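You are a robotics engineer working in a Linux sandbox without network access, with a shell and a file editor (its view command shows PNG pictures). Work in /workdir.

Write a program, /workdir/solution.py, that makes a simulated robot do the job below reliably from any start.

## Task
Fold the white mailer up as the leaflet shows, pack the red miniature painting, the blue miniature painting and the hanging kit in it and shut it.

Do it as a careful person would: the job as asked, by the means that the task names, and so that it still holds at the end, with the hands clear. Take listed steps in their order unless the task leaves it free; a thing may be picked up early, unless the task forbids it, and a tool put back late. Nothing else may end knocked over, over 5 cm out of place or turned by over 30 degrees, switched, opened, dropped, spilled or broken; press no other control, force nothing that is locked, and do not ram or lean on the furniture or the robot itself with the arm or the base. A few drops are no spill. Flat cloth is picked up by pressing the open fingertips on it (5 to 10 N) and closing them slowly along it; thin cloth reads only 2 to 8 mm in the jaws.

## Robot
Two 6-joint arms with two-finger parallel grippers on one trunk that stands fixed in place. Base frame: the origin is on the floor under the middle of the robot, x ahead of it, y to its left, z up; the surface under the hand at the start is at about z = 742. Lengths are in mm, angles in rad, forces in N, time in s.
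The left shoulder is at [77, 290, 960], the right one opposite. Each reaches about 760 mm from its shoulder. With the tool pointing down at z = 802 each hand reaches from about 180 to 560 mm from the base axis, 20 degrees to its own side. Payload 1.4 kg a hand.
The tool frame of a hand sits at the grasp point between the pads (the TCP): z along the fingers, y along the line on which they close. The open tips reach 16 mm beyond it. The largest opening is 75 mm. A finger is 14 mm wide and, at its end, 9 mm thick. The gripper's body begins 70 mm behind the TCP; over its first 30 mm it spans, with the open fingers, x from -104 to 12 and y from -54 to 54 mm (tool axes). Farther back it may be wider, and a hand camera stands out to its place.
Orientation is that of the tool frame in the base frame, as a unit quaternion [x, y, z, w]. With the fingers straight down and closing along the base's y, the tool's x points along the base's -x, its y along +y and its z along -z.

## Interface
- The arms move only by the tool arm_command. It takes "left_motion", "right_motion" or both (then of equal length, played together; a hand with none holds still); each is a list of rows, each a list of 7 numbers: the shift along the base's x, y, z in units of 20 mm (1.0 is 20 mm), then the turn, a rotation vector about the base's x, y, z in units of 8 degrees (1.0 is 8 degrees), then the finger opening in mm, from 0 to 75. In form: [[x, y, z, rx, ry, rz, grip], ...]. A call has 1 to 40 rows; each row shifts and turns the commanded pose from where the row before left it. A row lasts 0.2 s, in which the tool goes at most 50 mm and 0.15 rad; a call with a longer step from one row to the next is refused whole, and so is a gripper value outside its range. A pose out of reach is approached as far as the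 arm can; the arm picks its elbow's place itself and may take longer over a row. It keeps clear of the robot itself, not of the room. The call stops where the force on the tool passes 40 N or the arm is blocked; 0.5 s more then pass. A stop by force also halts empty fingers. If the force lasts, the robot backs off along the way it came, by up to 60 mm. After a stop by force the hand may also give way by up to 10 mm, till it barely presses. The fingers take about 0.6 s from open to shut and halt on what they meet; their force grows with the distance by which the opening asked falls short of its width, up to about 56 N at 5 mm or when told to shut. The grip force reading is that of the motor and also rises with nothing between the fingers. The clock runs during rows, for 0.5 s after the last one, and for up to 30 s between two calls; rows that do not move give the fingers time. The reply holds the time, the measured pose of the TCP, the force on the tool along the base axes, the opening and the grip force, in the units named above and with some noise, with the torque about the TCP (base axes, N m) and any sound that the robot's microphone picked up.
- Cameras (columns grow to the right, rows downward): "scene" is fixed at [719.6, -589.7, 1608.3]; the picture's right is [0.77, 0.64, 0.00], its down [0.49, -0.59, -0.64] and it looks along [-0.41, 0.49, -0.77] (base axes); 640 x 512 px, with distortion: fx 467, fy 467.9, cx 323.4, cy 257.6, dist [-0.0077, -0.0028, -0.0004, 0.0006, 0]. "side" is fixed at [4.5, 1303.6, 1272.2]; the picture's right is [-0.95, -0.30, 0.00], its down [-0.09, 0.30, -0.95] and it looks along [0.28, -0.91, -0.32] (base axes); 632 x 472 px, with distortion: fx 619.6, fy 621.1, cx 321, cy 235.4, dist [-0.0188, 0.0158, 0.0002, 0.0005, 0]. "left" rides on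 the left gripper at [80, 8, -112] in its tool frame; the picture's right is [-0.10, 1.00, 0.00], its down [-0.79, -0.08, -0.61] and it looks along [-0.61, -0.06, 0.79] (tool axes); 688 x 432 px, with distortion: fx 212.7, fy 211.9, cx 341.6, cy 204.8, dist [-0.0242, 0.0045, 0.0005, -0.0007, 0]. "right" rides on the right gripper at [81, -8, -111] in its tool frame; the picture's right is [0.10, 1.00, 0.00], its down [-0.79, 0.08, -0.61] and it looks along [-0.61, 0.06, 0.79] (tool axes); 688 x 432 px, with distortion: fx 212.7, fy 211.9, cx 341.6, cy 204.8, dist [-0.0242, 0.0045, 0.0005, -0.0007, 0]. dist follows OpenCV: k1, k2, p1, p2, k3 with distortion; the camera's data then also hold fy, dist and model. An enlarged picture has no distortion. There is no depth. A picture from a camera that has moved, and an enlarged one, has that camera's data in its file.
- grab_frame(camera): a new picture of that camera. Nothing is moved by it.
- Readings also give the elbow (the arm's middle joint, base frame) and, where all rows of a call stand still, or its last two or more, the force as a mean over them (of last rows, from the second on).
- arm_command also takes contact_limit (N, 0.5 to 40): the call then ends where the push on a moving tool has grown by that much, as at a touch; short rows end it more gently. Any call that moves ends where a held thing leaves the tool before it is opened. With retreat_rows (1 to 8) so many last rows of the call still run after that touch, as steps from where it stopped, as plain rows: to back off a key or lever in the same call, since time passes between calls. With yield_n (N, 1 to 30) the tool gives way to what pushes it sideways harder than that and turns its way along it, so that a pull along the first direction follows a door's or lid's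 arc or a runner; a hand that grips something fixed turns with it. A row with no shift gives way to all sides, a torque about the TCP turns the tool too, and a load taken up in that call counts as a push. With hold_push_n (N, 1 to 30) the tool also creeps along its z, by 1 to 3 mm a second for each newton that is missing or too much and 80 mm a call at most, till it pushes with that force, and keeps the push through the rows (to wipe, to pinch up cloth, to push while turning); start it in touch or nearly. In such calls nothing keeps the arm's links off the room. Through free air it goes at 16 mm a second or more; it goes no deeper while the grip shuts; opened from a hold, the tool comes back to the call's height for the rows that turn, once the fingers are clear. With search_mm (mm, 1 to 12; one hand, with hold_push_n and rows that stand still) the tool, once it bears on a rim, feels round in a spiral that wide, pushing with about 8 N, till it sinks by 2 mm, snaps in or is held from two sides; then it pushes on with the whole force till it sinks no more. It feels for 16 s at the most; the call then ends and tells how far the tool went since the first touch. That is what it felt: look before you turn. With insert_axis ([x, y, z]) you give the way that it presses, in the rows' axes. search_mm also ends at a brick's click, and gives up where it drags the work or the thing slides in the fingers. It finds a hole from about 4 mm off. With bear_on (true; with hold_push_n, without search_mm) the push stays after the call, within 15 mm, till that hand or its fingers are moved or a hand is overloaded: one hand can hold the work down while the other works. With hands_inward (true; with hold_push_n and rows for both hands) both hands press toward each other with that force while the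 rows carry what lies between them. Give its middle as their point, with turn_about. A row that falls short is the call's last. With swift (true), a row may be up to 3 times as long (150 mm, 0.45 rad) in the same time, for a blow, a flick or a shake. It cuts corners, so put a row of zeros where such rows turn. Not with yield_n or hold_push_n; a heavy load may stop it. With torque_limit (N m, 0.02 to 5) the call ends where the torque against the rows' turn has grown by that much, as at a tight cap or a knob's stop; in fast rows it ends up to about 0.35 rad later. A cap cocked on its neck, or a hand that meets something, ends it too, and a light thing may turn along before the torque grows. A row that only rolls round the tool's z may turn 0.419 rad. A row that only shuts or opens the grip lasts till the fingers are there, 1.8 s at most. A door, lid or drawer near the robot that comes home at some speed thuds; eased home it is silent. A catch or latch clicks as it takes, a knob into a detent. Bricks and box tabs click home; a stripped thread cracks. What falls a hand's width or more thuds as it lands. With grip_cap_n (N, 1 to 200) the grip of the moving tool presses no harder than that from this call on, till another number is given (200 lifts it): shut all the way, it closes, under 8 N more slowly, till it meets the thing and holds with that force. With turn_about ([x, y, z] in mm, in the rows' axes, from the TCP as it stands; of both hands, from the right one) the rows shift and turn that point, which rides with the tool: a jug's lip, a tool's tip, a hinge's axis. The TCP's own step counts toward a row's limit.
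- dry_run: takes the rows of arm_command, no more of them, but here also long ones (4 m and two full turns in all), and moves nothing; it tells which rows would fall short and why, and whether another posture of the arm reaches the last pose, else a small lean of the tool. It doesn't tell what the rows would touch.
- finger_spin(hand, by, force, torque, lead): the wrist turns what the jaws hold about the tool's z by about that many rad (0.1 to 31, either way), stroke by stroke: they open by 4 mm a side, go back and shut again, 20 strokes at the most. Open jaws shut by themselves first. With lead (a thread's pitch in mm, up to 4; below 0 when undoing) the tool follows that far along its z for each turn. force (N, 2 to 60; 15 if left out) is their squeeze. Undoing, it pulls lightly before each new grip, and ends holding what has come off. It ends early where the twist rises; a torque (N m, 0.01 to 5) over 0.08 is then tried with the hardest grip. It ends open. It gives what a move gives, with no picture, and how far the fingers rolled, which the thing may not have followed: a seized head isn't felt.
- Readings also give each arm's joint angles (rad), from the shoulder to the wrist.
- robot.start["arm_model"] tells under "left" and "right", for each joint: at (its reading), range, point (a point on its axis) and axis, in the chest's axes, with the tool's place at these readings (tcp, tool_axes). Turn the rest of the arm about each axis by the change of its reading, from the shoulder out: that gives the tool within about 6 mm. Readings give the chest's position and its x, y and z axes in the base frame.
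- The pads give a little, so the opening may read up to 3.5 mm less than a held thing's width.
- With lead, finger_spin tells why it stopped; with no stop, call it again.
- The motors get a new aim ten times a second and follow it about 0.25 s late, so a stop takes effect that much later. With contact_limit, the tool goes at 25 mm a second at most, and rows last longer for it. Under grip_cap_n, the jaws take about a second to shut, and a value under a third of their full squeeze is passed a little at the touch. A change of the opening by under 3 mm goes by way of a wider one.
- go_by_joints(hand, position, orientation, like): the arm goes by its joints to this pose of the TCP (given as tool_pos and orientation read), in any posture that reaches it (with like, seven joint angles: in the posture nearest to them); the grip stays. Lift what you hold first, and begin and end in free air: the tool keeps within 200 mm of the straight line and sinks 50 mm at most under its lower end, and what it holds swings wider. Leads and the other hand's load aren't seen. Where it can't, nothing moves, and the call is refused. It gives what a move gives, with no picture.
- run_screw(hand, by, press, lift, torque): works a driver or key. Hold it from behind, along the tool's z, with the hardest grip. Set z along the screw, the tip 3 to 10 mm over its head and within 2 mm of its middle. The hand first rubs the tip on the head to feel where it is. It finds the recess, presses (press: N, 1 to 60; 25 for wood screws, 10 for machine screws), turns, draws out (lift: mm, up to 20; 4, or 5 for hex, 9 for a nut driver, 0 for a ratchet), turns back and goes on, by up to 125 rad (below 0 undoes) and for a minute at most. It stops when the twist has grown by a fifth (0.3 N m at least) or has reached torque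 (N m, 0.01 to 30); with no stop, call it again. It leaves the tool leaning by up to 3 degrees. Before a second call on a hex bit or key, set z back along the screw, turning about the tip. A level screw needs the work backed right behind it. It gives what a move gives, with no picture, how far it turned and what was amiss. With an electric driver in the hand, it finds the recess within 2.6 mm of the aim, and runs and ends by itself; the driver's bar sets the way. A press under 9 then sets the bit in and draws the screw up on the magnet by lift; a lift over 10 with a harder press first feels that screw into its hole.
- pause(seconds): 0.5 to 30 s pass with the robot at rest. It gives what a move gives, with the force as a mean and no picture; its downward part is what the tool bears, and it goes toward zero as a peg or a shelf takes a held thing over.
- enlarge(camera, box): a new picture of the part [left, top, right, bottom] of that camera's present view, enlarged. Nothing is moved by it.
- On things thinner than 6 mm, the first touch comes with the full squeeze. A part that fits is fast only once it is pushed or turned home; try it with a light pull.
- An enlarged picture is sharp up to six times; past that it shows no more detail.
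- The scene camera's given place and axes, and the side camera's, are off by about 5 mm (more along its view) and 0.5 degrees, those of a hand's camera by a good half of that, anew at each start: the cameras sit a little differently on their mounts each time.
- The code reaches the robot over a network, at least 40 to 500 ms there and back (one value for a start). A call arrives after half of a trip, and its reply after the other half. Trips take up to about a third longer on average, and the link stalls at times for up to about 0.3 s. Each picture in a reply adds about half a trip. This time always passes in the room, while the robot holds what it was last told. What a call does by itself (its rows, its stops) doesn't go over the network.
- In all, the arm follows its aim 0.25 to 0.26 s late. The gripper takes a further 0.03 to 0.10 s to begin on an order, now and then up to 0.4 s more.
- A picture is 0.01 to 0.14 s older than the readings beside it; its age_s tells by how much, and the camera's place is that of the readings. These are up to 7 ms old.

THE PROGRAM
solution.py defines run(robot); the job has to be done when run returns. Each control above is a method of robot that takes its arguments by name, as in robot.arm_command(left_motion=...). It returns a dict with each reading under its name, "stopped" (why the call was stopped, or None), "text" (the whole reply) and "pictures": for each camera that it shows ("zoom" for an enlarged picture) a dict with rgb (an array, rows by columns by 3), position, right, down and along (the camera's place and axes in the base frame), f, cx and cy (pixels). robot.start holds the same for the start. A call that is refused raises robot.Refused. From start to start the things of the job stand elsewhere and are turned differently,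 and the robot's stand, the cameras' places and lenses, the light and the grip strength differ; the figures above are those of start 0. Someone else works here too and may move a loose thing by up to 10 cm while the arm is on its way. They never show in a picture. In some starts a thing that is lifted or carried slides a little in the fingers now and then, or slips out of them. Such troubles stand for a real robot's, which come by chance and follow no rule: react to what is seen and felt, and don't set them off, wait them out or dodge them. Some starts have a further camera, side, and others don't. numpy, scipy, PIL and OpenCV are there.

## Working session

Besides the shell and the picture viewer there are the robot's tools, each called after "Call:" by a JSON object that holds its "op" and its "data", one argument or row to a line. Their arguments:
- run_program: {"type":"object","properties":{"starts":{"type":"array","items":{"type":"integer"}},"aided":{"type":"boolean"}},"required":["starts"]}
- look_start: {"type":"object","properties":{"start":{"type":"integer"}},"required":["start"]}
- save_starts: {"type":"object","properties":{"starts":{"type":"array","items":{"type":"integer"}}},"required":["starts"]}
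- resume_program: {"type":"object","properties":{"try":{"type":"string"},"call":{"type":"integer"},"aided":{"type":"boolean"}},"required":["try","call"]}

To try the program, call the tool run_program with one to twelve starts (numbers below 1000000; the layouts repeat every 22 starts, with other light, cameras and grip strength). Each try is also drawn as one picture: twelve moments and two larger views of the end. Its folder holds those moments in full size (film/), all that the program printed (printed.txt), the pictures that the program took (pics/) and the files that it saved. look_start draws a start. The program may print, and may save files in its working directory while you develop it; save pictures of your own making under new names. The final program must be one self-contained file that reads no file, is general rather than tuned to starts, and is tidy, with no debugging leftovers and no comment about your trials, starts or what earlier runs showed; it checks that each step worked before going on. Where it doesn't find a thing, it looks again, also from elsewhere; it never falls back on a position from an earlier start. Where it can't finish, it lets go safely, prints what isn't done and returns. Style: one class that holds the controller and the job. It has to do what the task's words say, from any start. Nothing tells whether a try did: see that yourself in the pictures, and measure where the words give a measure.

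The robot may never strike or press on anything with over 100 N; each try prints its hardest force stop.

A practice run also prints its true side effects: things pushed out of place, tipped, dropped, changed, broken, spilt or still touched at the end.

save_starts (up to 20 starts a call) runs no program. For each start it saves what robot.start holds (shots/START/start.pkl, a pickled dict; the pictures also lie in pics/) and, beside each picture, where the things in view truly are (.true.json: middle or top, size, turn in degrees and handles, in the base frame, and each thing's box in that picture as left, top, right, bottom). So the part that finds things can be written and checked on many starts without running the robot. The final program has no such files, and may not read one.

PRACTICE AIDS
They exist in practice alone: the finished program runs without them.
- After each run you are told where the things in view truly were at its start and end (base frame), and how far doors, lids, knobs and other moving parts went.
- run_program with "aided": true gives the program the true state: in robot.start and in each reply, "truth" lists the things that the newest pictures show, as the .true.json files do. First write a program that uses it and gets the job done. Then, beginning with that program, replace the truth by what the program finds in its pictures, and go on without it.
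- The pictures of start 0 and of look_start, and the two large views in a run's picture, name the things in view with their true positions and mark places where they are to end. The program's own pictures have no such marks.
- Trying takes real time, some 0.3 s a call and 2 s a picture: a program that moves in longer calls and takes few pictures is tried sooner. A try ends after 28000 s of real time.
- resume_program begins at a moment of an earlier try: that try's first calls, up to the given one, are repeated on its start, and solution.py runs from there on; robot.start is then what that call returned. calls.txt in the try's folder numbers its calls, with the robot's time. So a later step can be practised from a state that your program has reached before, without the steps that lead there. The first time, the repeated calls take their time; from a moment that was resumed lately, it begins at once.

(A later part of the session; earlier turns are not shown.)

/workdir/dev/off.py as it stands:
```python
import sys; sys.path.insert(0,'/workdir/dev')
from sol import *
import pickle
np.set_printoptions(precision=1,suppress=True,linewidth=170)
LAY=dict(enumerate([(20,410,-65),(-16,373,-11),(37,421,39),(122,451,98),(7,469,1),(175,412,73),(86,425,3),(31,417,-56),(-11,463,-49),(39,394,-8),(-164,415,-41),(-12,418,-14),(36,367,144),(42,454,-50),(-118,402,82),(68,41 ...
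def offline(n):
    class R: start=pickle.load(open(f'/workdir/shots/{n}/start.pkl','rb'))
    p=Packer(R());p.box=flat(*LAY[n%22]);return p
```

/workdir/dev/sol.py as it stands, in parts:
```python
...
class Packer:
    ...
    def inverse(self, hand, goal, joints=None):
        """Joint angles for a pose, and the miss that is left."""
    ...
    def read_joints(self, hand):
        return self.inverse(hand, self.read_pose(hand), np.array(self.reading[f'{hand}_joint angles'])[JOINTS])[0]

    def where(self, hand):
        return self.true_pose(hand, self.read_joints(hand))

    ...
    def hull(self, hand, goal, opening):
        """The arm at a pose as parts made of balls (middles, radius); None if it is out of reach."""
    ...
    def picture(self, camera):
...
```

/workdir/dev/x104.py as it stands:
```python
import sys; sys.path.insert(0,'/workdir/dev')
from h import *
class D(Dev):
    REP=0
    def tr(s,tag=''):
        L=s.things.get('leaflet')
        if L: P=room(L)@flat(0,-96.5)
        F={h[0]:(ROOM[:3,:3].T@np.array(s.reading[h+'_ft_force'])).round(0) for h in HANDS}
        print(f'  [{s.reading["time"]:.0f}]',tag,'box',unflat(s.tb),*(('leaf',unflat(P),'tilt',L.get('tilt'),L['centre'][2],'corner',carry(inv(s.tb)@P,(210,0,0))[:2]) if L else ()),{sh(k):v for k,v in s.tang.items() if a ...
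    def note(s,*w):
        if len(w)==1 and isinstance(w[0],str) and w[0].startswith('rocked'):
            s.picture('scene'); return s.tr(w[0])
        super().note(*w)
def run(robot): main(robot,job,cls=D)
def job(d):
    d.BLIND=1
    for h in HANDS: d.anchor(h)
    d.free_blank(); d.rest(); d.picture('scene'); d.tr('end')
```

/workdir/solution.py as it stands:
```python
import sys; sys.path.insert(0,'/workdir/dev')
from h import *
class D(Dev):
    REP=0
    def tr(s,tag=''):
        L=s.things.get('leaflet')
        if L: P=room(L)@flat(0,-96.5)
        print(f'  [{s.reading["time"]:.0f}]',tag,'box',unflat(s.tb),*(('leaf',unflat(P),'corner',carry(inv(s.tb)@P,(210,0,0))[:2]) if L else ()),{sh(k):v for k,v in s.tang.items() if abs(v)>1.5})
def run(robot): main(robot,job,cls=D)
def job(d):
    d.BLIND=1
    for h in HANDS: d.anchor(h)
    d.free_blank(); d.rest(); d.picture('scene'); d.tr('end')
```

Call:
{"op": "run_program", "data": {
  "starts": [194,18,40,62,84],
  "aided": true
}}

```text
start 194: the program ran to its end; ended at 95 s after 53 calls; force stops 2, the hardest at 40 N; side effects: none; picture: runs/106_start194/film.png
truly, at the start (base frame, mm): white mailer middle [414.0, 9.0, 743.0], turned -85.0 degrees; red miniature painting middle [258.0, 377.0, 750.0], turned 145.0 degrees; white mailer inside top [418.0, 10.0, 745.0], turned -85.0 degrees; blue miniature painting middle [290.0, 258.0, 750.0], turned 162.0 degrees; hanging kit middle [423.0, -422.0, 750.0], turned -80.0 degrees; white mailer left front ear middle [313.0, 116.0, 744.0], turned to 0.3 degrees (shut 90.0, open 0.0); white mailer right front ear middle [333.0, -113.0, 744.0], turned to 0.3 degrees (shut 90.0, open 0.0); white mailer left wall top middle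 [399.0, 179.0, 744.0], turned to -0.0 degrees (shut 90.0, open 0.0); white mailer left outer wall middle [403.0, 139.0, 744.0], turned to 0.1 degrees (shut 90.0, open 0.0); white mailer left inner wall middle [396.0, 218.0, 744.0], turned to 0.1 degrees (shut 90.0, open 0.0); white mailer front wall middle [321.0, 1.0, 744.0], turned to 0.1 degrees (shut 90.0, open 0.0); white mailer right outer wall middle [425.0, -120.0, 744.0], turned to 0.0 degrees (shut 90.0, open 0.0); white mailer right wall top middle [429.0, -160.0, 744.0], turned to 0.1 degrees (shut 90.0, open 0.0); white mailer right inner wall middle [432.0, -199.0, 744.0], turned to 0.2 degrees (shut 90.0, open 0.0); white mailer left back ear middle [495.0, 132.0, 744.0], turned to 0.4 degrees (shut 90.0, open 0.0); white mailer right back ear middle [515.0, -97.0, 744.0], turned to 0.4 degrees (shut 90.0, open 0.0)
truly, at the end (base frame, mm): white mailer middle [448.0, 26.0, 743.0], turned -88.0 degrees; red miniature painting middle [258.0, 377.0, 750.0], turned 145.0 degrees; white mailer inside top [452.0, 27.0, 745.0], turned -88.0 degrees; blue miniature painting middle [290.0, 258.0, 750.0], turned 162.0 degrees; hanging kit middle [423.0, -422.0, 750.0], turned -80.0 degrees; white mailer left wall top middle [441.0, 196.0, 744.0], turned to -0.1 degrees (shut 90.0, open 0.0); white mailer left inner wall middle [440.0, 235.0, 744.0], turned to -0.1 degrees (shut 90.0, open 0.0); white mailer left outer wall middle [443.0, 156.0, 744.0], turned to 0.1 degrees (shut 90.0, open 0.0); white mailer left front ear middle [352.0, 138.0, 744.0], turned to 0.3 degrees (shut 90.0, open 0.0); white mailer right inner wall middle [457.0, -183.0, 744.0], turned to 0.1 degrees (shut 90.0, open 0.0); white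 mailer right wall top middle [455.0, -143.0, 744.0], turned to -0.0 degrees (shut 90.0, open 0.0); white mailer right front ear middle [361.0, -93.0, 744.0], turned to 0.4 degrees (shut 90.0, open 0.0); white mailer right outer wall middle [453.0, -104.0, 744.0], turned to 0.0 degrees (shut 90.0, open 0.0); white mailer left back ear middle [535.0, 145.0, 744.0], turned to 1.3 degrees (shut 90.0, open 0.0); white mailer front wall middle [356.0, 23.0, 744.0], turned to 0.1 degrees (shut 90.0, open 0.0); white mailer right back ear middle [544.0, -85.0, 744.0], turned to 0.6 degrees (shut 90.0, open 0.0)
truly, parts that move: white mailer left front ear turns from 90 (shut) to 0 (open) degrees: 0.3 at the start, 0.3 to 0.3 on the way, 0.3 at the end; white mailer right front ear turns from 90 (shut) to 0 (open) degrees: 0.3 at the start, 0.3 to 0.4 on the way, 0.4 at the end; white mailer left wall top turns from 90 (shut) to 0 (open) degrees: -0 at the start, -0.2 to -0 on the way, -0.1 at the end; white mailer left outer wall turns from 90 (shut) to 0 (open) degrees: 0.1 at the start, 0 to 0.1 on the way, 0.1 at the end; white mailer left inner wall turns from 90 (shut) to 0 (open) degrees: 0.1 at the start, -0.1 to 0.1 on the way, -0.1 at the end; white mailer front wall turns from 90 (shut) to 0 (open) degrees: 0.1 at the start, 0 to 0.1 on the way, 0.1 at the end; white mailer right outer wall turns from 90 (shut) to 0 (open) degrees: 0 at the start, 0 to 0.1 on the way, 0 at the end; white mailer right wall top turns from 90 (shut) to 0 (open) degrees: 0.1 at the start, 0 to 0.1 on the way, -0 at the end

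start 18: the program ran to its end; ended at 48 s after 33 calls; force stops 1, the hardest at 40 N; side effects: none; picture: runs/106_start18/film.png
truly, at the start (base frame, mm): white mailer middle [413.0, 9.0, 744.0], turned -85.0 degrees; red miniature painting middle [258.0, 377.0, 750.0], turned 145.0 degrees; white mailer inside top [417.0, 9.0, 745.0], turned -85.0 degrees; blue miniature painting middle [290.0, 258.0, 750.0], turned 162.0 degrees; hanging kit middle [423.0, -422.0, 750.0], turned -80.0 degrees; white mailer right front ear middle [333.0, -114.0, 744.0], turned to 0.4 degrees (shut 90.0, open 0.0); white mailer left inner wall middle [394.0, 217.0, 744.0], turned to 0.0 degrees (shut 90.0, open 0.0); white mailer left wall top middle [398.0, 178.0, 744.0], turned to -0.0 degrees (shut 90.0, open 0.0); white mailer front wall middle [321.0, 1.0, 744.0], turned to 0.2 degrees (shut 90.0, open 0.0); white mailer left outer wall middle [402.0, 139.0, 744.0], turned to 0.0 degrees (shut 90.0, open 0.0); white mailer right outer wall middle [425.0, -120.0, 744.0], turned to -0.0 degrees (shut 90.0, open 0.0); white mailer left front ear middle [312.0, 115.0, 744.0], turned to 0.3 degrees (shut 90.0, open 0.0); white mailer right wall top middle [429.0, -160.0, 744.0], turned to 0.0 degrees (shut 90.0, open 0.0); white mailer right inner wall middle [433.0, -199.0, 744.0], turned to 0.1 degrees (shut 90.0, open 0.0); white mailer left back ear middle [494.0, 132.0, 744.0], turned to 0.5 degrees (shut 90.0, open 0.0); white mailer right back ear middle [515.0, -97.0, 744.0], turned to 0.3 degrees (shut 90.0, open 0.0)
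truly, at the end (base frame, mm): white mailer middle [417.0, 30.0, 744.0], turned -102.0 degrees; red miniature painting middle [258.0, 377.0, 750.0], turned 145.0 degrees; white mailer inside top [420.0, 29.0, 745.0], turned -102.0 degrees; blue miniature painting middle [290.0, 258.0, 750.0], turned 162.0 degrees; hanging kit middle [423.0, -422.0, 750.0], turned -80.0 degrees; white mailer left inner wall middle [461.0, 234.0, 744.0], turned to -0.0 degrees (shut 90.0, open 0.0); white mailer right inner wall middle [372.0, -174.0, 744.0], turned to 0.0 degrees (shut 90.0, open 0.0); white mailer left wall top middle [453.0, 196.0, 744.0], turned to -0.1 degrees (shut 90.0, open 0.0); white mailer left front ear middle [352.0, 162.0, 744.0], turned to 0.2 degrees (shut 90.0, open 0.0); white mailer left outer wall middle [444.0, 157.0, 744.0], turned to 0.0 degrees (shut 90.0, open 0.0); white mailer right wall top middle [380.0, -136.0, 743.0], turned to -0.0 degrees (shut 90.0, open 0.0); white mailer right outer wall middle [389.0, -97.0, 744.0], turned to 0.0 degrees (shut 90.0, open 0.0); white mailer right back ear middle [482.0, -102.0, 744.0], turned to 0.5 degrees (shut 90.0, open 0.0); white mailer left back ear middle [531.0, 123.0, 744.0], turned to 0.8 degrees (shut 90.0, open 0.0); white mailer right front ear middle [303.0, -63.0, 744.0], turned to 0.3 degrees (shut 90.0, open 0.0); white mailer front wall middle [326.0, 50.0, 744.0], turned to 0.1 degrees (shut 90.0, open 0.0)
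truly, parts that move: white mailer right front ear turns from 90 (shut) to 0 (open) degrees: 0.4 at the start, 0.3 to 0.4 on the way, 0.3 at the end; white mailer left inner wall turns from 90 (shut) to 0 (open) degrees: 0 at the start, -0.1 to 0 on the way, -0 at the end; white mailer left wall top turns from 90 (shut) to 0 (open) degrees: -0 at the start, -0.2 to -0 on the way, -0.1 at the end; white mailer front wall turns from 90 (shut) to 0 (open) degrees: 0.2 at the start, 0.1 to 0.2 on the way, 0.1 at the end; white mailer left outer wall turns from 90 (shut) to 0 (open) degrees: 0 at the start, 0 to 0.3 on the way, 0 at the end; white mailer right outer wall turns from 90 (shut) to 0 (open) degrees: -0 at the start, -0 to -0 on the way, 0 at the end; white mailer left front ear turns from 90 (shut) to 0 (open) degrees: 0.3 at the start, 0.2 to 0.3 on the way, 0.2 at the end; white mailer right wall top turns from 90 (shut) to 0 (open) degrees: 0 at the start, 0 to 0 on the way, -0 at the end

start 40: the program ran to its end; ended at 43 s after 32 calls; force stops 1, the hardest at 40 N; side effects: none; picture: runs/106_start40/film.png
truly, at the start (base frame, mm): white mailer middle [411.0, 9.0, 744.0], turned -86.0 degrees; red miniature painting middle [258.0, 377.0, 750.0], turned 145.0 degrees; white mailer inside top [415.0, 9.0, 745.0], turned -86.0 degrees; blue miniature painting middle [290.0, 258.0, 750.0], turned 162.0 degrees; hanging kit middle [423.0, -422.0, 750.0], turned -80.0 degrees; white mailer right front ear middle [329.0, -113.0, 744.0], turned to 0.3 degrees (shut 90.0, open 0.0); white mailer right outer wall middle [421.0, -121.0, 744.0], turned to 0.0 degrees (shut 90.0, open 0.0); white mailer front wall middle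 [319.0, 2.0, 744.0], turned to 0.1 degrees (shut 90.0, open 0.0); white mailer left front ear middle [311.0, 117.0, 744.0], turned to 0.4 degrees (shut 90.0, open 0.0); white mailer right wall top middle [424.0, -160.0, 744.0], turned to 0.0 degrees (shut 90.0, open 0.0); white mailer left wall top middle [399.0, 178.0, 744.0], turned to -0.0 degrees (shut 90.0, open 0.0); white mailer right inner wall middle [427.0, -200.0, 744.0], turned to 0.1 degrees (shut 90.0, open 0.0); white mailer left inner wall middle [396.0, 217.0, 744.0], turned to 0.0 degrees (shut 90.0, open 0.0); white mailer left outer wall middle [402.0, 139.0, 744.0], turned to 0.2 degrees (shut 90.0, open 0.0); white mailer right back ear middle [511.0, -99.0, 744.0], turned to 0.4 degrees (shut 90.0, open 0.0); white mailer left back ear middle [494.0, 131.0, 744.0], turned to 0.5 degrees (shut 90.0, open 0.0)
truly, at the end (base frame, mm): white mailer middle [420.0, 23.0, 744.0], turned -95.0 degrees; red miniature painting middle [258.0, 377.0, 750.0], turned 145.0 degrees; white mailer inside top [424.0, 23.0, 745.0], turned -95.0 degrees; blue miniature painting middle [290.0, 258.0, 750.0], turned 162.0 degrees; hanging kit middle [423.0, -422.0, 750.0], turned -80.0 degrees; white mailer left inner wall middle [436.0, 232.0, 744.0], turned to -0.0 degrees (shut 90.0, open 0.0); white mailer left wall top middle [433.0, 193.0, 744.0], turned to -0.0 degrees (shut 90.0, open 0.0); white mailer right inner wall middle [403.0, -185.0, 744.0], turned to 0.0 degrees (shut 90.0, open 0.0); white mailer left front ear middle [338.0, 145.0, 744.0], turned to 0.3 degrees (shut 90.0, open 0.0); white mailer left outer wall middle [430.0, 153.0, 744.0], turned to 0.0 degrees (shut 90.0, open 0.0); white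 mailer right wall top middle [406.0, -146.0, 744.0], turned to -0.0 degrees (shut 90.0, open 0.0); white mailer right outer wall middle [410.0, -106.0, 744.0], turned to 0.0 degrees (shut 90.0, open 0.0); white mailer right front ear middle [319.0, -84.0, 744.0], turned to 0.3 degrees (shut 90.0, open 0.0); white mailer left back ear middle [520.0, 131.0, 744.0], turned to 1.3 degrees (shut 90.0, open 0.0); white mailer right back ear middle [502.0, -99.0, 744.0], turned to 0.6 degrees (shut 90.0, open 0.0); white mailer front wall middle [327.0, 31.0, 744.0], turned to -0.0 degrees (shut 90.0, open 0.0)
truly, parts that move: white mailer right front ear turns from 90 (shut) to 0 (open) degrees: 0.3 at the start, 0.3 to 0.3 on the way, 0.3 at the end; white mailer right outer wall turns from 90 (shut) to 0 (open) degrees: 0 at the start, 0 to 0.1 on the way, 0 at the end; white mailer front wall turns from 90 (shut) to 0 (open) degrees: 0.1 at the start, -0.1 to 0.1 on the way, -0 at the end; white mailer left front ear turns from 90 (shut) to 0 (open) degrees: 0.4 at the start, 0.3 to 0.4 on the way, 0.3 at the end; white mailer right wall top turns from 90 (shut) to 0 (open) degrees: 0 at the start, 0 to 0 on the way, -0 at the end; white mailer left wall top turns from 90 (shut) to 0 (open) degrees: -0 at the start, -0.3 to -0 on the way, -0 at the end; white mailer right inner wall turns from 90 (shut) to 0 (open) degrees: 0.1 at the start, 0 to 0.1 on the way, 0 at the end; white mailer left inner wall turns from 90 (shut) to 0 (open) degrees: 0 at the start, -0.2 to 0 on the way, -0 at the end

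start 62: the program ran to its end; ended at 98 s after 53 calls; force stops 4, the hardest at 40 N; side effects: none; picture: runs/106_start62/film.png
truly, at the start (base frame, mm): white mailer middle [412.0, 7.0, 743.0], turned -85.0 degrees; red miniature painting middle [258.0, 377.0, 750.0], turned 145.0 degrees; white mailer inside top [416.0, 8.0, 745.0], turned -85.0 degrees; blue miniature painting middle [290.0, 258.0, 750.0], turned 162.0 degrees; hanging kit middle [423.0, -422.0, 750.0], turned -80.0 degrees; white mailer right front ear middle [331.0, -115.0, 744.0], turned to 0.3 degrees (shut 90.0, open 0.0); white mailer left inner wall middle [395.0, 216.0, 743.0], turned to 0.0 degrees (shut 90.0, open 0.0); white mailer front wall middle [320.0, -1.0, 744.0], turned to 0.1 degrees (shut 90.0, open 0.0); white mailer left wall top middle [398.0, 176.0, 743.0], turned to -0.0 degrees (shut 90.0, open 0.0); white mailer left outer wall middle [402.0, 137.0, 743.0], turned to 0.0 degrees (shut 90.0, open 0.0); white mailer left front ear middle [311.0, 114.0, 744.0], turned to 0.5 degrees (shut 90.0, open 0.0); white mailer right outer wall middle [423.0, -122.0, 743.0], turned to 0.0 degrees (shut 90.0, open 0.0); white mailer right wall top middle [427.0, -162.0, 744.0], turned to 0.0 degrees (shut 90.0, open 0.0); white mailer right inner wall middle [430.0, -201.0, 744.0], turned to 0.1 degrees (shut 90.0, open 0.0); white mailer left back ear middle [494.0, 130.0, 744.0], turned to 0.4 degrees (shut 90.0, open 0.0); white mailer right back ear middle [513.0, -100.0, 744.0], turned to 0.4 degrees (shut 90.0, open 0.0)
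truly, at the end (base frame, mm): white mailer middle [469.0, 19.0, 743.0], turned -94.0 degrees; red miniature painting middle [258.0, 377.0, 750.0], turned 145.0 degrees; white mailer inside top [473.0, 18.0, 745.0], turned -94.0 degrees; blue miniature painting middle [290.0, 258.0, 750.0], turned 162.0 degrees; hanging kit middle [423.0, -422.0, 750.0], turned -80.0 degrees; white mailer left front ear middle [386.0, 141.0, 744.0], turned to 0.2 degrees (shut 90.0, open 0.0); white mailer right inner wall middle [452.0, -190.0, 744.0], turned to 0.0 degrees (shut 90.0, open 0.0); white mailer left wall top middle [482.0, 188.0, 744.0], turned to -0.1 degrees (shut 90.0, open 0.0); white mailer right wall top middle [456.0, -151.0, 744.0], turned to 0.0 degrees (shut 90.0, open 0.0); white mailer left inner wall middle [485.0, 227.0, 744.0], turned to -0.1 degrees (shut 90.0, open 0.0); white mailer left outer wall middle [479.0, 148.0, 744.0], turned to 0.2 degrees (shut 90.0, open 0.0); white mailer right front ear middle [368.0, -89.0, 744.0], turned to 0.8 degrees (shut 90.0, open 0.0); white mailer right outer wall middle [459.0, -111.0, 744.0], turned to 0.0 degrees (shut 90.0, open 0.0); white mailer front wall middle [376.0, 26.0, 744.0], turned to 0.2 degrees (shut 90.0, open 0.0); white mailer right back ear middle [551.0, -103.0, 744.0], turned to 0.7 degrees (shut 90.0, open 0.0); white mailer left back ear middle [569.0, 126.0, 744.0], turned to 0.7 degrees (shut 90.0, open 0.0)
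truly, parts that move: white mailer right front ear turns from 90 (shut) to 0 (open) degrees: 0.3 at the start, 0.3 to 0.8 on the way, 0.8 at the end; white mailer left inner wall turns from 90 (shut) to 0 (open) degrees: 0 at the start, -0.2 to 0 on the way, -0.1 at the end; white mailer front wall turns from 90 (shut) to 0 (open) degrees: 0.1 at the start, -0.1 to 0.2 on the way, 0.2 at the end; white mailer left wall top turns from 90 (shut) to 0 (open) degrees: -0 at the start, -0.3 to -0 on the way, -0.1 at the end; white mailer left outer wall turns from 90 (shut) to 0 (open) degrees: 0 at the start, 0 to 0.3 on the way, 0.2 at the end; white mailer left front ear turns from 90 (shut) to 0 (open) degrees: 0.5 at the start, 0.2 to 0.5 on the way, 0.2 at the end; white mailer right outer wall turns from 90 (shut) to 0 (open) degrees: 0 at the start, 0 to 0.2 on the way, 0 at the end; white mailer right wall top turns from 90 (shut) to 0 (open) degrees: 0 at the start, 0 to 0 on the way, 0 at the end

start 84: the program ran to its end; ended at 45 s after 32 calls; force stops 1, the hardest at 40 N; side effects: none; picture: runs/106_start84/film.png
truly, at the start (base frame, mm): white mailer middle [413.0, 8.0, 744.0], turned -85.0 degrees; red miniature painting middle [258.0, 377.0, 750.0], turned 145.0 degrees; white mailer inside top [417.0, 9.0, 745.0], turned -85.0 degrees; blue miniature painting middle [290.0, 258.0, 750.0], turned 162.0 degrees; hanging kit middle [423.0, -422.0, 750.0], turned -80.0 degrees; white mailer right front ear middle [333.0, -115.0, 744.0], turned to 0.3 degrees (shut 90.0, open 0.0); white mailer front wall middle [321.0, 0.0, 744.0], turned to 0.2 degrees (shut 90.0, open 0.0); white mailer right outer wall middle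 [425.0, -121.0, 744.0], turned to 0.0 degrees (shut 90.0, open 0.0); white mailer right wall top middle [429.0, -161.0, 744.0], turned to 0.0 degrees (shut 90.0, open 0.0); white mailer right inner wall middle [432.0, -200.0, 744.0], turned to 0.1 degrees (shut 90.0, open 0.0); white mailer left front ear middle [311.0, 114.0, 744.0], turned to 0.4 degrees (shut 90.0, open 0.0); white mailer left wall top middle [397.0, 177.0, 744.0], turned to -0.0 degrees (shut 90.0, open 0.0); white mailer left outer wall middle [401.0, 138.0, 744.0], turned to 0.0 degrees (shut 90.0, open 0.0); white mailer right back ear middle [515.0, -98.0, 744.0], turned to 0.5 degrees (shut 90.0, open 0.0); white mailer left inner wall middle [394.0, 216.0, 744.0], turned to 0.0 degrees (shut 90.0, open 0.0); white mailer back wall middle [506.0, 17.0, 743.0], turned to 0.0 degrees (shut 90.0, open 0.0)
truly, at the end (base frame, mm): white mailer middle [420.0, 26.0, 744.0], turned -95.0 degrees; red miniature painting middle [258.0, 377.0, 750.0], turned 145.0 degrees; white mailer inside top [424.0, 25.0, 745.0], turned -95.0 degrees; blue miniature painting middle [290.0, 258.0, 750.0], turned 162.0 degrees; hanging kit middle [423.0, -422.0, 750.0], turned -80.0 degrees; white mailer left inner wall middle [438.0, 234.0, 744.0], turned to -0.1 degrees (shut 90.0, open 0.0); white mailer left wall top middle [435.0, 195.0, 744.0], turned to -0.1 degrees (shut 90.0, open 0.0); white mailer right inner wall middle [403.0, -183.0, 744.0], turned to 0.0 degrees (shut 90.0, open 0.0); white mailer left front ear middle [339.0, 148.0, 744.0], turned to 0.3 degrees (shut 90.0, open 0.0); white mailer left outer wall middle [431.0, 155.0, 744.0], turned to 0.1 degrees (shut 90.0, open 0.0); white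 mailer right wall top middle [406.0, -144.0, 744.0], turned to -0.0 degrees (shut 90.0, open 0.0); white mailer right outer wall middle [410.0, -104.0, 744.0], turned to 0.0 degrees (shut 90.0, open 0.0); white mailer right front ear middle [319.0, -81.0, 744.0], turned to 0.3 degrees (shut 90.0, open 0.0); white mailer left back ear middle [521.0, 133.0, 744.0], turned to 1.3 degrees (shut 90.0, open 0.0); white mailer right back ear middle [502.0, -97.0, 744.0], turned to 0.9 degrees (shut 90.0, open 0.0); white mailer front wall middle [328.0, 34.0, 744.0], turned to -0.0 degrees (shut 90.0, open 0.0)
truly, parts that move: white mailer right front ear turns from 90 (shut) to 0 (open) degrees: 0.3 at the start, 0.3 to 0.3 on the way, 0.3 at the end; white mailer front wall turns from 90 (shut) to 0 (open) degrees: 0.2 at the start, 0 to 0.2 on the way, -0 at the end; white mailer right outer wall turns from 90 (shut) to 0 (open) degrees: 0 at the start, 0 to 0.2 on the way, 0 at the end; white mailer right wall top turns from 90 (shut) to 0 (open) degrees: 0 at the start, 0 to 0 on the way, -0 at the end; white mailer right inner wall turns from 90 (shut) to 0 (open) degrees: 0.1 at the start, 0 to 0.1 on the way, 0 at the end; white mailer left front ear turns from 90 (shut) to 0 (open) degrees: 0.4 at the start, 0.3 to 0.4 on the way, 0.3 at the end; white mailer left wall top turns from 90 (shut) to 0 (open) degrees: -0 at the start, -0.1 to -0 on the way, -0.1 at the end; white mailer left outer wall turns from 90 (shut) to 0 (open) degrees: 0 at the start, 0 to 0.6 on the way, 0.1 at the end
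```

```bash
cd /workdir; for s in 194 18 40 62 84; do echo == $s; grep -v rocked runs/106_start$s/log.txt | cut -c1-160; done
```

```text
== 194
   calibrated 2 [0.2 0.3] [-10.3 411.9   6.9]
   leaflet (array([-377.6,  613.6,   -4.5]), array([-134.6,  202.7,    0. ])) 3 9.79
   !! 18 stopped in row 1 (right hand): the force on the tool passed its limit at 40 N (the readings are from after the stop); the commanded pose is now the mea
   !! 19 stopped in row 20 (right hand): the arm was blocked (hand on something outside); the commanded pose is now the measured one []
   calibrated 2 [0.2 0.3] [-18.8 425.7   5.2]
   leaflet (array([-380.6,  630.9,   -6.6]), array([-136. ,  194.2,    0. ])) 4 18.35
   !! 40 stopped in row 2 (right hand): the force on the tool passed its limit at 40 N (the readings are from after the stop); the commanded pose is now the mea
   !! 42 stopped in row 1 (right hand): the arm was blocked (hand on something outside); the commanded pose is now the measured one []
   calibrated 2 [0.2 0.2] [-28.9 445.7   4.2]
   leaflet (array([-388.5,  650. ,   -7.3]), array([-137.8,  188.2,    0. ])) 5 24.59
Traceback (most recent call last):
  File "/workdir/dev/h.py", line 103, in main
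    try: job(d)
         ~~~^^^
  File "solution.py", line 13, in job
    d.free_blank(); d.rest(); d.picture('scene'); d.tr('end')
    ~~~~~~~~~~~~^^
  File "/workdir/dev/sol.py", line 899, in free_blank
    raise Failure("the mailer is stuck in the leaflet's stand")
sol.Failure: the mailer is stuck in the leaflet's stand
== 18
   calibrated 2 [0.3 0.3] [ -8.8 413.2   7. ]
   leaflet (array([-376.2,  616.4,   -5.2]), array([-134.8,  201.9,    0. ])) 3 10.48
   !! 16 stopped in row 2 (right hand): the force on the tool passed its limit at 40 N (the readings are from after the stop); the commanded pose is now the mea
   calibrated 2 [0.3 0.3] [-31.2 414.9 -10.8]
   leaflet (array([-374.4,  635.8,   -5.6]), array([-169.3,  172. ,    0. ])) 0 
  [48] end box [-30. 417. -12.] {}
== 40
   calibrated 2 [0.3 0.7] [ -8.7 407.7   5.9]
   leaflet (array([-372.7,  614.3,   -4.9]), array([-134.7,  203.3,    0. ])) 2 9.23
   !! 15 stopped in row 2 (right hand): the force on the tool passed its limit at 40 N (the readings are from after the stop); the commanded pose is now the mea
   calibrated 2 [0.2 0.4] [-24.2 414.2  -3.1]
   leaflet (array([-370.8,  645. ,   -7.3]), array([-149.1,  196.3,    0. ])) 0 
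  [43] end box [-23. 420.  -5.] {}
== 62
   calibrated 2 [0.3 0.5] [ -7.2 406.6   6.1]
   leaflet (array([-372.4,  612.5,   -4.7]), array([-134.8,  204.3,    0. ])) 2 8.24
   !! 13 stopped in row 6 (right hand): the force on the tool passed its limit at 40 N (the readings are from after the stop); the commanded pose is now the mea
   !! 15 stopped in row 2 (right hand): the force on the tool passed its limit at 40 N (the readings are from after the stop); the commanded pose is now the mea
   !! 16 stopped in row 19 (right hand): the arm was blocked (hand on something outside); the commanded pose is now the measured one []
   !! 17 stopped in row 19 (right hand): the arm was blocked (hand on something outside); the commanded pose is now the measured one []
   !! 18 stopped in row 4 (right hand): the force on the tool passed its limit at 40 N (the readings are from after the stop); the commanded pose is now the mea
   calibrated 2 [0.3 0.3] [-17.5 436.8   2.1]
   leaflet (array([-371. ,  651.4,   -7.7]), array([-138.4,  191.8,    0. ])) 5 21.35
   !! 36 stopped in row 2 (right hand): the arm was blocked (hand on something outside); the commanded pose is now the measured one []
   !! 41 stopped in row 1 (right hand): the force on the tool passed its limit at 40 N (the readings are from after the stop); the commanded pose is now the mea
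   calibrated 2 [0.3 0.3] [-18.9 464.6  -3.3]
   leaflet (array([-358.2,  670. ,   -3.4]), array([-140.5,  185.1,    0. ])) 4 23.06
Traceback (most recent call last):
  File "/workdir/dev/h.py", line 103, in main
    try: job(d)
         ~~~^^^
  File "solution.py", line 13, in job
    d.free_blank(); d.rest(); d.picture('scene'); d.tr('end')
    ~~~~~~~~~~~~^^
  File "/workdir/dev/sol.py", line 899, in free_blank
    raise Failure("the mailer is stuck in the leaflet's stand")
sol.Failure: the mailer is stuck in the leaflet's stand
== 84
   calibrated 2 [0.2 0.3] [ -7.7 410.2   6.8]
   leaflet (array([-374.9,  613.7,   -4.8]), array([-134.9,  203.1,    0. ])) 2 9.4
   !! 14 stopped in row 1 (right hand): the force on the tool passed its limit at 40 N (the readings are from after the stop); the commanded pose is now the mea
   calibrated 2 [0.2 0.3] [-27.  415.7  -3.6]
   leaflet (array([-373.2,  640.7,   -5. ]), array([-149.6,  197.7,    0. ])) 0 
  [44] end box [-26. 420.  -5.] {}
```

```bash
cd /workdir; python3 - <<'EOF'
s=open('dev/x104.py').read()
s=s.replace("s.picture('scene'); return s.tr(w[0])","s.picture('scene'); s.tr(w[0]); return print('      q',np.degrees(s.read_joints('right')),'cmd',np.degrees(s.inverse('right',s.command['right'])[0]),'gap',s.gap(*[s.hull(h,s.where(h),0) or {} for h in HANDS]) if all(s.hull(h,s.where(h),0) for h in HANDS) else None)")
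open('dev/x104.py','w').write(s)
EOF
cp dev/x104.py solution.py
```

```text
(no output)
```

Call:
{"op": "run_program", "data": {
  "starts": [62],
  "aided": true
}}

```text
start 62: the program ran to its end; ended at 102 s after 69 calls; force stops 6, the hardest at 40 N; side effects: none; picture: runs/107_start62/film.png
truly, at the start (base frame, mm): white mailer middle [412.0, 7.0, 743.0], turned -85.0 degrees; red miniature painting middle [258.0, 377.0, 750.0], turned 145.0 degrees; white mailer inside top [416.0, 8.0, 745.0], turned -85.0 degrees; blue miniature painting middle [290.0, 258.0, 750.0], turned 162.0 degrees; hanging kit middle [423.0, -422.0, 750.0], turned -80.0 degrees; white mailer right front ear middle [331.0, -115.0, 744.0], turned to 0.3 degrees (shut 90.0, open 0.0); white mailer left inner wall middle [395.0, 216.0, 743.0], turned to 0.0 degrees (shut 90.0, open 0.0); white mailer front wall middle [320.0, -1.0, 744.0], turned to 0.1 degrees (shut 90.0, open 0.0); white mailer left wall top middle [398.0, 176.0, 743.0], turned to -0.0 degrees (shut 90.0, open 0.0); white mailer left outer wall middle [402.0, 137.0, 743.0], turned to 0.0 degrees (shut 90.0, open 0.0); white mailer left front ear middle [311.0, 114.0, 744.0], turned to 0.5 degrees (shut 90.0, open 0.0); white mailer right outer wall middle [423.0, -122.0, 743.0], turned to 0.0 degrees (shut 90.0, open 0.0); white mailer right wall top middle [427.0, -162.0, 744.0], turned to 0.0 degrees (shut 90.0, open 0.0); white mailer right inner wall middle [430.0, -201.0, 744.0], turned to 0.1 degrees (shut 90.0, open 0.0); white mailer left back ear middle [494.0, 130.0, 744.0], turned to 0.4 degrees (shut 90.0, open 0.0); white mailer right back ear middle [513.0, -100.0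, 744.0], turned to 0.4 degrees (shut 90.0, open 0.0)
truly, at the end (base frame, mm): white mailer middle [467.0, 20.0, 743.0], turned -95.0 degrees; red miniature painting middle [258.0, 377.0, 750.0], turned 145.0 degrees; white mailer inside top [471.0, 19.0, 745.0], turned -95.0 degrees; blue miniature painting middle [290.0, 258.0, 750.0], turned 162.0 degrees; hanging kit middle [423.0, -422.0, 750.0], turned -80.0 degrees; white mailer left front ear middle [386.0, 143.0, 744.0], turned to 0.2 degrees (shut 90.0, open 0.0); white mailer right inner wall middle [447.0, -189.0, 744.0], turned to 0.0 degrees (shut 90.0, open 0.0); white mailer right wall top middle [450.0, -150.0, 744.0], turned to -0.0 degrees (shut 90.0, open 0.0); white mailer left wall top middle [483.0, 189.0, 744.0], turned to -0.1 degrees (shut 90.0, open 0.0); white mailer left inner wall middle [486.0, 228.0, 744.0], turned to -0.1 degrees (shut 90.0, open 0.0); white mailer left outer wall middle [479.0, 149.0, 744.0], turned to 0.1 degrees (shut 90.0, open 0.0); white mailer right outer wall middle [454.0, -110.0, 744.0], turned to 0.0 degrees (shut 90.0, open 0.0); white mailer right front ear middle [364.0, -86.0, 744.0], turned to 0.3 degrees (shut 90.0, open 0.0); white mailer front wall middle [374.0, 28.0, 744.0], turned to 0.2 degrees (shut 90.0, open 0.0); white mailer right back ear middle [547.0, -104.0, 744.0], turned to 0.7 degrees (shut 90.0, open 0.0); white mailer left back ear middle [569.0, 125.0, 744.0], turned to 1.0 degrees (shut 90.0, open 0.0)
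truly, parts that move: white mailer right front ear turns from 90 (shut) to 0 (open) degrees: 0.3 at the start, 0.3 to 0.4 on the way, 0.3 at the end; white mailer left inner wall turns from 90 (shut) to 0 (open) degrees: 0 at the start, -0.4 to 0 on the way, -0.1 at the end; white mailer front wall turns from 90 (shut) to 0 (open) degrees: 0.1 at the start, 0 to 0.2 on the way, 0.2 at the end; white mailer left wall top turns from 90 (shut) to 0 (open) degrees: -0 at the start, -0.4 to -0 on the way, -0.1 at the end; white mailer left outer wall turns from 90 (shut) to 0 (open) degrees: 0 at the start, 0 to 0.4 on the way, 0.1 at the end; white mailer left front ear turns from 90 (shut) to 0 (open) degrees: 0.5 at the start, 0.2 to 0.5 on the way, 0.2 at the end; white mailer right outer wall turns from 90 (shut) to 0 (open) degrees: 0 at the start, 0 to 0 on the way, 0 at the end; white mailer right wall top turns from 90 (shut) to 0 (open) degrees: 0 at the start, 0 to 0 on the way, -0 at the end
```

```bash
cd /workdir; cat runs/107_start62/log.txt | sed 's/array//g' | cut -c1-200 | head -50
```

```text
   calibrated 2 [0.3 0.9] [ -6.8 406.3   6.2]
   leaflet (([-372.2,  611.9,   -4.7]), ([-135. ,  203.9,    0. ])) 2 8.68
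   !! 13 stopped in row 6 (right hand): the force on the tool passed its limit at 40 N (the readings are from after the stop); the commanded pose is now the measured one []
  [19] rocked 0.0 box [-13. 416.   4.] {'L': 3.8} {'l': ([ 1.,  1., -0.]), 'r': ([-1.,  2., -1.])} [([-193.,  703.,  223.]), ([-84., 499.,  23.])]
      q [36.  56.  79.   6.9 75.1  4.5] cmd [36.  56.  79.   6.9 75.1  4.5] gap 62.99613026346459
  [24] rocked 1.5 box [-13. 420.   3.] {'L': 3.9} {'l': ([ 0., -3.,  1.]), 'r': ([ 1., -0., 15.])} [([-194.,  711.,  225.]), ([-75., 494.,  13.])]
      q [36.4 56.9 77.6 11.1 77.2  3.7] cmd [36.5 61.6 81.9 15.9 77.8  3.6] gap 70.89025215594191
   !! 17 stopped in row 2 (right hand): the force on the tool passed its limit at 40 N (the readings are from after the stop); the commanded pose is now the measured one []
  [25] rocked 3.0 box [-16. 422.   2.] {'L': 3.4} {'l': ([ 2.,  8., -2.]), 'r': ([-2.,  3., -1.])} [([-191.,  716.,  231.]), ([-81., 501.,  21.])]
      q [36.2 56.6 77.6  9.1 76.5  4. ] cmd [36.2 56.6 77.6  9.1 76.5  4. ] gap 67.92987924237923
  [30] rocked 4.5 box [-18. 427.   1.] {'L': 3.5} {'l': ([-0., -4.,  0.]), 'r': ([ 5., -5., 15.])} [([-192.,  726.,  231.]), ([-77., 494.,  12.])]
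      q [36.3 56.8 78.6  9.3 76.5  4.1] cmd [36.8 61.7 82.2 16.5 76.7  4.1] gap 75.34218397841335
   !! 21 stopped in row 1 (right hand): the force on the tool passed its limit at 40 N (the readings are from after the stop); the commanded pose is now the measured one []
  [31] rocked 6.0 box [-20. 428.   0.] {'L': 3.1} {'l': ([-0.,  0.,  1.]), 'r': ([-1.,  1., -1.])} [([-190.,  729.,  236.]), ([-82., 502.,  20.])]
      q [36.1 56.6 78.2  7.5 76.4  4.3] cmd [36.1 56.6 78.2  7.5 76.4  4.3] gap 71.83069451856406
   !! 23 stopped in row 20 (right hand): the arm was blocked (hand on something outside); the commanded pose is now the measured one []
  [37] rocked 7.5 box [-20. 434.   0.] {'L': 2.7} {'l': ([ 0.,  0., -0.]), 'r': ([-1.,  2., -1.])} [([-189.,  735.,  238.]), ([-81., 502.,  20.])]
      q [36.2 56.4 78.6  7.2 76.7  3.7] cmd [36.2 56.4 78.6  7.2 76.7  3.7] gap 75.20522445538293
   !! 25 stopped in row 7 (right hand): the force on the tool passed its limit at 40 N (the readings are from after the stop); the commanded pose is now the measured one []
  [39] rocked 9.0 box [-18. 437.   0.] {} {'l': ([-2.,  0., -0.]), 'r': ([-0.,  1.,  1.])} [([-189.,  741.,  241.]), ([-80., 501.,  20.])]
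      q [36.2 56.3 78.6  7.7 76.8  3.4] cmd [36.2 56.3 78.6  7.7 76.8  3.4] gap 74.18293751572358
   calibrated 2 [0.3 0.3] [-18.3 431.4   1. ]
   leaflet (([-367.7,  650.8,   -8.1]), ([-138. ,  192.3,    0. ])) 5 20.78
  [66] rocked 0.0 box [-20. 440.  -1.] {'L': 3.7} {'l': ([-0., -6.,  3.]), 'r': ([ 5., -7., 15.])} [([-191.,  733.,  222.]), ([-82., 520.,  13.])]
      q [34.9 62.7 65.9 17.2 75.7  3.1] cmd [35.1 67.8 69.2 21.5 77.3  2.7] gap 60.3982265794545
  [67] rocked 1.5 box [-22. 441.  -1.] {'L': 4.2} {'l': ([ -3., -12.,   2.]), 'r': ([ 0.,  0., 10.])} [([-189.,  740.,  229.]), ([-83., 521.,  13.])]
      q [34.9 62.4 66.7 16.  75.6  3.2] cmd [35.2 67.8 69.4 22.3 76.8  2.7] gap 62.168588429045485
  [68] rocked 3.0 box [-23. 443.  -2.] {'L': 3.8} {'l': ([-2., -5.,  2.]), 'r': ([ 2., -1., 12.])} [([-187.,  746.,  237.]), ([-84., 521.,  13.])]
      q [35.  62.7 66.1 16.3 75.3  3.2] cmd [35.4 67.9 69.1 23.3 76.3  2.8] gap 63.962506120010545
   !! 47 stopped in row 2 (right hand): the arm was blocked (hand on something outside); the commanded pose is now the measured one []
  [70] rocked 4.5 box [-24. 446.  -3.] {'L': 2.5} {'l': ([ 0., -1.,  1.]), 'r': ([ 0.,  1., -0.])} [([-187.,  752.,  244.]), ([-89., 526.,  20.])]
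      q [34.8 62.4 66.3 14.5 74.7  3.4] cmd [34.8 62.4 66.3 14.5 74.7  3.4] gap 63.71511713798267
  [75] rocked 6.0 box [-23. 450.  -3.] {'L': 2.4} {'l': ([-0., -5.,  3.]), 'r': ([ 4., -3., 16.])} [([-184.,  761.,  247.]), ([-84., 519.,  12.])]
      q [35.2 62.7 65.9 17.1 75.8  2.9] cmd [35.6 68.  69.4 23.9 76.3  2.7] gap 67.38462088321697
   !! 51 stopped in row 1 (right hand): the arm was blocked (hand on something outside); the commanded pose is now the measured one []
  [76] rocked 7.5 box [-23. 453.  -4.] {'L': 1.8} {'l': ([-0.,  0.,  1.]), 'r': ([-1.,  2., -1.])} [([-184.,  767.,  256.]), ([-89., 528.,  21.])]
      q [34.9 62.7 65.2 15.4 75.2  3.3] cmd [34.9 62.7 65.3 15.4 75.2  3.3] gap 65.8972043440582
  [81] rocked 9.0 box [-23. 455.  -5.] {'L': 1.7, 'B': 2.0} {'l': ([-0., -5.,  3.]), 'r': ([ 5., -4., 16.])} [([-183.,  773.,  256.]), ([-84., 519.,  12.])]
      q [35.2 62.6 66.4 16.4 76.   2.8] cmd [35.5 68.  69.6 23.9 76.3  2.7] gap 67.29967908361189
   !! 55 stopped in row 1 (right hand): the force on the tool passed its limit at 40 N (the readings are from after the stop); the commanded pose is now the measured one []
  [83] rocked 10.5 box [-23. 459.  -6.] {} {'l': ([ 2.,  3., -0.]), 'r': ([-1.,  1., -1.])} [([-183.,  778.,  265.]), ([-92., 527.,  24.])]
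      q [34.9 62.2 66.1 14.2 74.3  3.6] cmd [34.9 62.2 66.1 14.2 74.3  3.6] gap 64.61615835798676
   !! 57 stopped in row 17 (right hand): the force on the tool passed its limit at 40 N (the readings are from after the stop); the commanded pose is now the measured one []
  [87] rocked 12.0 box [-20. 467.  -5.] {} {'l': ([0., 0., 0.]), 'r': ([ 0.,  1., -0.])} [([-181.,  785.,  268.]), ([-89., 526.,  21.])]
      q [35.  62.3 65.9 15.2 75.2  2.7] cmd [35.  62.3 65.9 15.2 75.2  2.7] gap 66.73212011288783
   calibrated 2 [0.3 0.3] [-20.  461.9  -4.2]
   leaflet (([-356. ,  668.6,   -3.5]), ([-140.4,  183.8,    0. ])) 5 24.44
Traceback (most recent call last):
  File "/workdir/dev/h.py", line 103, in main
    try: job(d)
```

```bash
cd /workdir; ls -la dev/x9*.py dev/x101.py; for f in x93 x96 x98; do echo "== $f"; sed -n '9,80p' dev/$f.py | cut -c1-220; done; ls runs | sed 's/_.*//' | uniq | tr '\n' ' '
```

```text
-rw-r--r-- 1 agent agent 2258 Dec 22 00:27 dev/x101.py
-rw-r--r-- 1 agent agent 1741 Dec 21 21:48 dev/x93.py
-rw-r--r-- 1 agent agent 1721 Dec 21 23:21 dev/x96.py
-rw-r--r-- 1 agent agent 1696 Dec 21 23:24 dev/x98.py
-rw-r--r-- 1 agent agent  534 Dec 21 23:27 dev/x99.py
== x93
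def job(d):
    d.K=dict(X=(-60,120,20),size=600)
    d.BLIND=1
    for h in HANDS: d.anchor(h)
    views=d.view_blank([((190, 400, 220), 0, 20, 0)])
    print([v['camera'] for v in views])
    leaflet=d.search_leaflet(views)
    leaflet=d.tb@inv(d.box)@leaflet;d.box=d.tb;d.errors={h:np.zeros(24) for h in HANDS}
    points=d.caught(leaflet,10);along=min(180,points[points[:,1]<points[:,1].min()+15,0].mean())
    def bar(y,push=0):
        x,y,_=carry(leaflet,(along,y,0))
        return Stop(d.aim('left',(-x,y,28),15,50,90),0,(0,push,0))
    goal=d.standing('right',(40,20),50,0,45)
    above,pin=d.pinning('right',goal);print(pin.push)
    d.travel({'left':bar(-30),'right':(above,0)});d.note('near')
    d.move({'right':[up(10)@goal,up(-6)@goal,pin]},step=12);d.note('pinned')
    for y,f in((5,0),(20,4),(35,6),(50,8)):
        d.move({'left':bar(y,f)},step=6);d.note(f'push{y}')
    way=np.array([35,-45.])
    for share in(0,.5,1):
        d.move({'right':Stop(flat(*way*share)@goal,None,(*way*10/norm(way),-14))},step=8);d.note('pull')
    d.move({'right':[flat(*way)@goal,up(60)@flat(*way)@goal],'left':up(40)@bar(-30).pose});d.note('off')
    views=d.view_blank([((190, 400, 220), 0, 20, 0)]);leaflet=d.search_leaflet(views)
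    print(unflat(leaflet),carry(inv(d.box)@leaflet,(210,0,0)),len(d.caught(leaflet,4)));d.tr()
    d.call('pause',seconds=10);d.tr()
== x96
def job(d):
    d.K=dict(X=(-140,220,60),size=520,cam='scene')
    for h in HANDS: d.anchor(h)
    views=d.view_blank([((190, 400, 220), 0, 20, 0)])
    leaflet=d.search_leaflet(views)
    leaflet=d.tb@inv(d.box)@leaflet;d.box=d.tb;d.errors={h:np.zeros(24) for h in HANDS}
    far=d.reading['chest position'] is None;print(unflat(leaflet),carry(inv(d.box)@leaflet,(210,0,0)))
    def bar(tip,off=0,push=0):
        turn=spin('x',-tip)
        x,y,z=carry(leaflet,turn@((160,.486*185-193-off,185))+(0,193,0))
        return Stop(d.aim('left',(-x,y,z),5,78,90),0,(0,push,0))
    goal=d.standing('right',(-60,40) if far else (-55,100),42,20,45)
    above,pin=d.pinning('right',goal);print(pin.push)
    d.travel({'left':bar(0,30)});d.travel({'right':(above,0)});d.note('near')
    d.move({'right':[up(10)@goal,up(-6)@goal,pin]},step=12);d.note('pinned')
    for tip,f in((0,2),(4,4),(8,5),(12,6),(16,6),(8,2),(0,0)):
        try: d.move({'left':bar(tip,0,f),'right':pin._replace(push=(0,-f/2,pin.push[2]))},step=6)
        except Failure as e: print(e)
        d.note(f'tip{tip}')
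    d.move({'right':[goal,up(60)@goal],'left':bar(0,40).pose});d.note('off')
    views=d.view_blank([((190, 400, 220), 0, 20, 0)]);leaflet=d.search_leaflet(views)
    print(unflat(leaflet),carry(inv(d.box)@leaflet,(210,0,0)),len(d.caught(leaflet,4)));d.tr()
== x98
def job(d):
    d.K=dict(X=(-260,260,90),size=620,cam='scene')
    import os;V=int(abs(d.robot.start['left_tool_pos'][0])*10)%3
    for h in HANDS: d.anchor(h)
    views=d.view_blank([((190, 400, 220), 0, 20, 0)])
    leaflet=d.search_leaflet(views)
    H=(185,230,185)[V]
    print('V',V,unflat(leaflet),carry(inv(d.box)@leaflet,(210,0,0)))
    def bar(tip,off=0,push=0):
        turn=spin('x',-tip)
        x,y,z=carry(leaflet,turn@((170,.486*H-193-off,H))+(0,193,0))
        return Stop(d.aim('left',(-x,y,z),5,78,90),0,(0,push,0))
    goal=d.standing('right',(-55,100),35,20,45)
    above,pin=d.pinning('right',goal);print(pin.push);F=-pin.push[2]*.8
    if V==2: goal=up(-3)@d.standing('right',(-35,90),30,0,0)@flat(0,0,0)
    op=75 if V==2 else 0
    if V==2: goal=up(2)@d.aim('right',(*carry(d.box,(-35,90,0))[:2],CARD),30,20,60)
    d.travel({'left':bar(0,30)});d.travel({'right':(up(40)@goal,op)})
    d.move({'right':[up(10)@goal,up(-6)@goal,Stop(goal,None,(0,0,-F))]},step=12);d.note('pinned')
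    for tip,f in((0,1),(1,2.5),(2,3.5),(4,4),(6,4.5),(8,5),(10,5),(4,1)):
        try: d.move({'left':bar(tip,0,f),'right':Stop(goal,None,(0,-f/2,-F))},step=6)
        except Failure as e: print(e)
        d.note(f'tip{tip}')
    d.move({'right':[goal,up(60)@goal],'left':bar(0,40).pose});d.note('off')
003 004 005 006 007 008 009 010 011 012 013 014 015 016 017 018 019 020 021 022 023 024 025 026 027 028 029 030 031 032 033 034 035 036 037 038 039 040 041 042 043 044 045 046 047 048 049 050 051 052 053 054 055 056 057 058 059 060 061 062 063 064 065 066 067 068 069 070 071 072 073 074 075 076 077 078 079 080 081 082 083 084 085 086 087 088 089 090 091 092 093 094 095 096 097 098 099 100 101 102 103 104 105 106 107 
```

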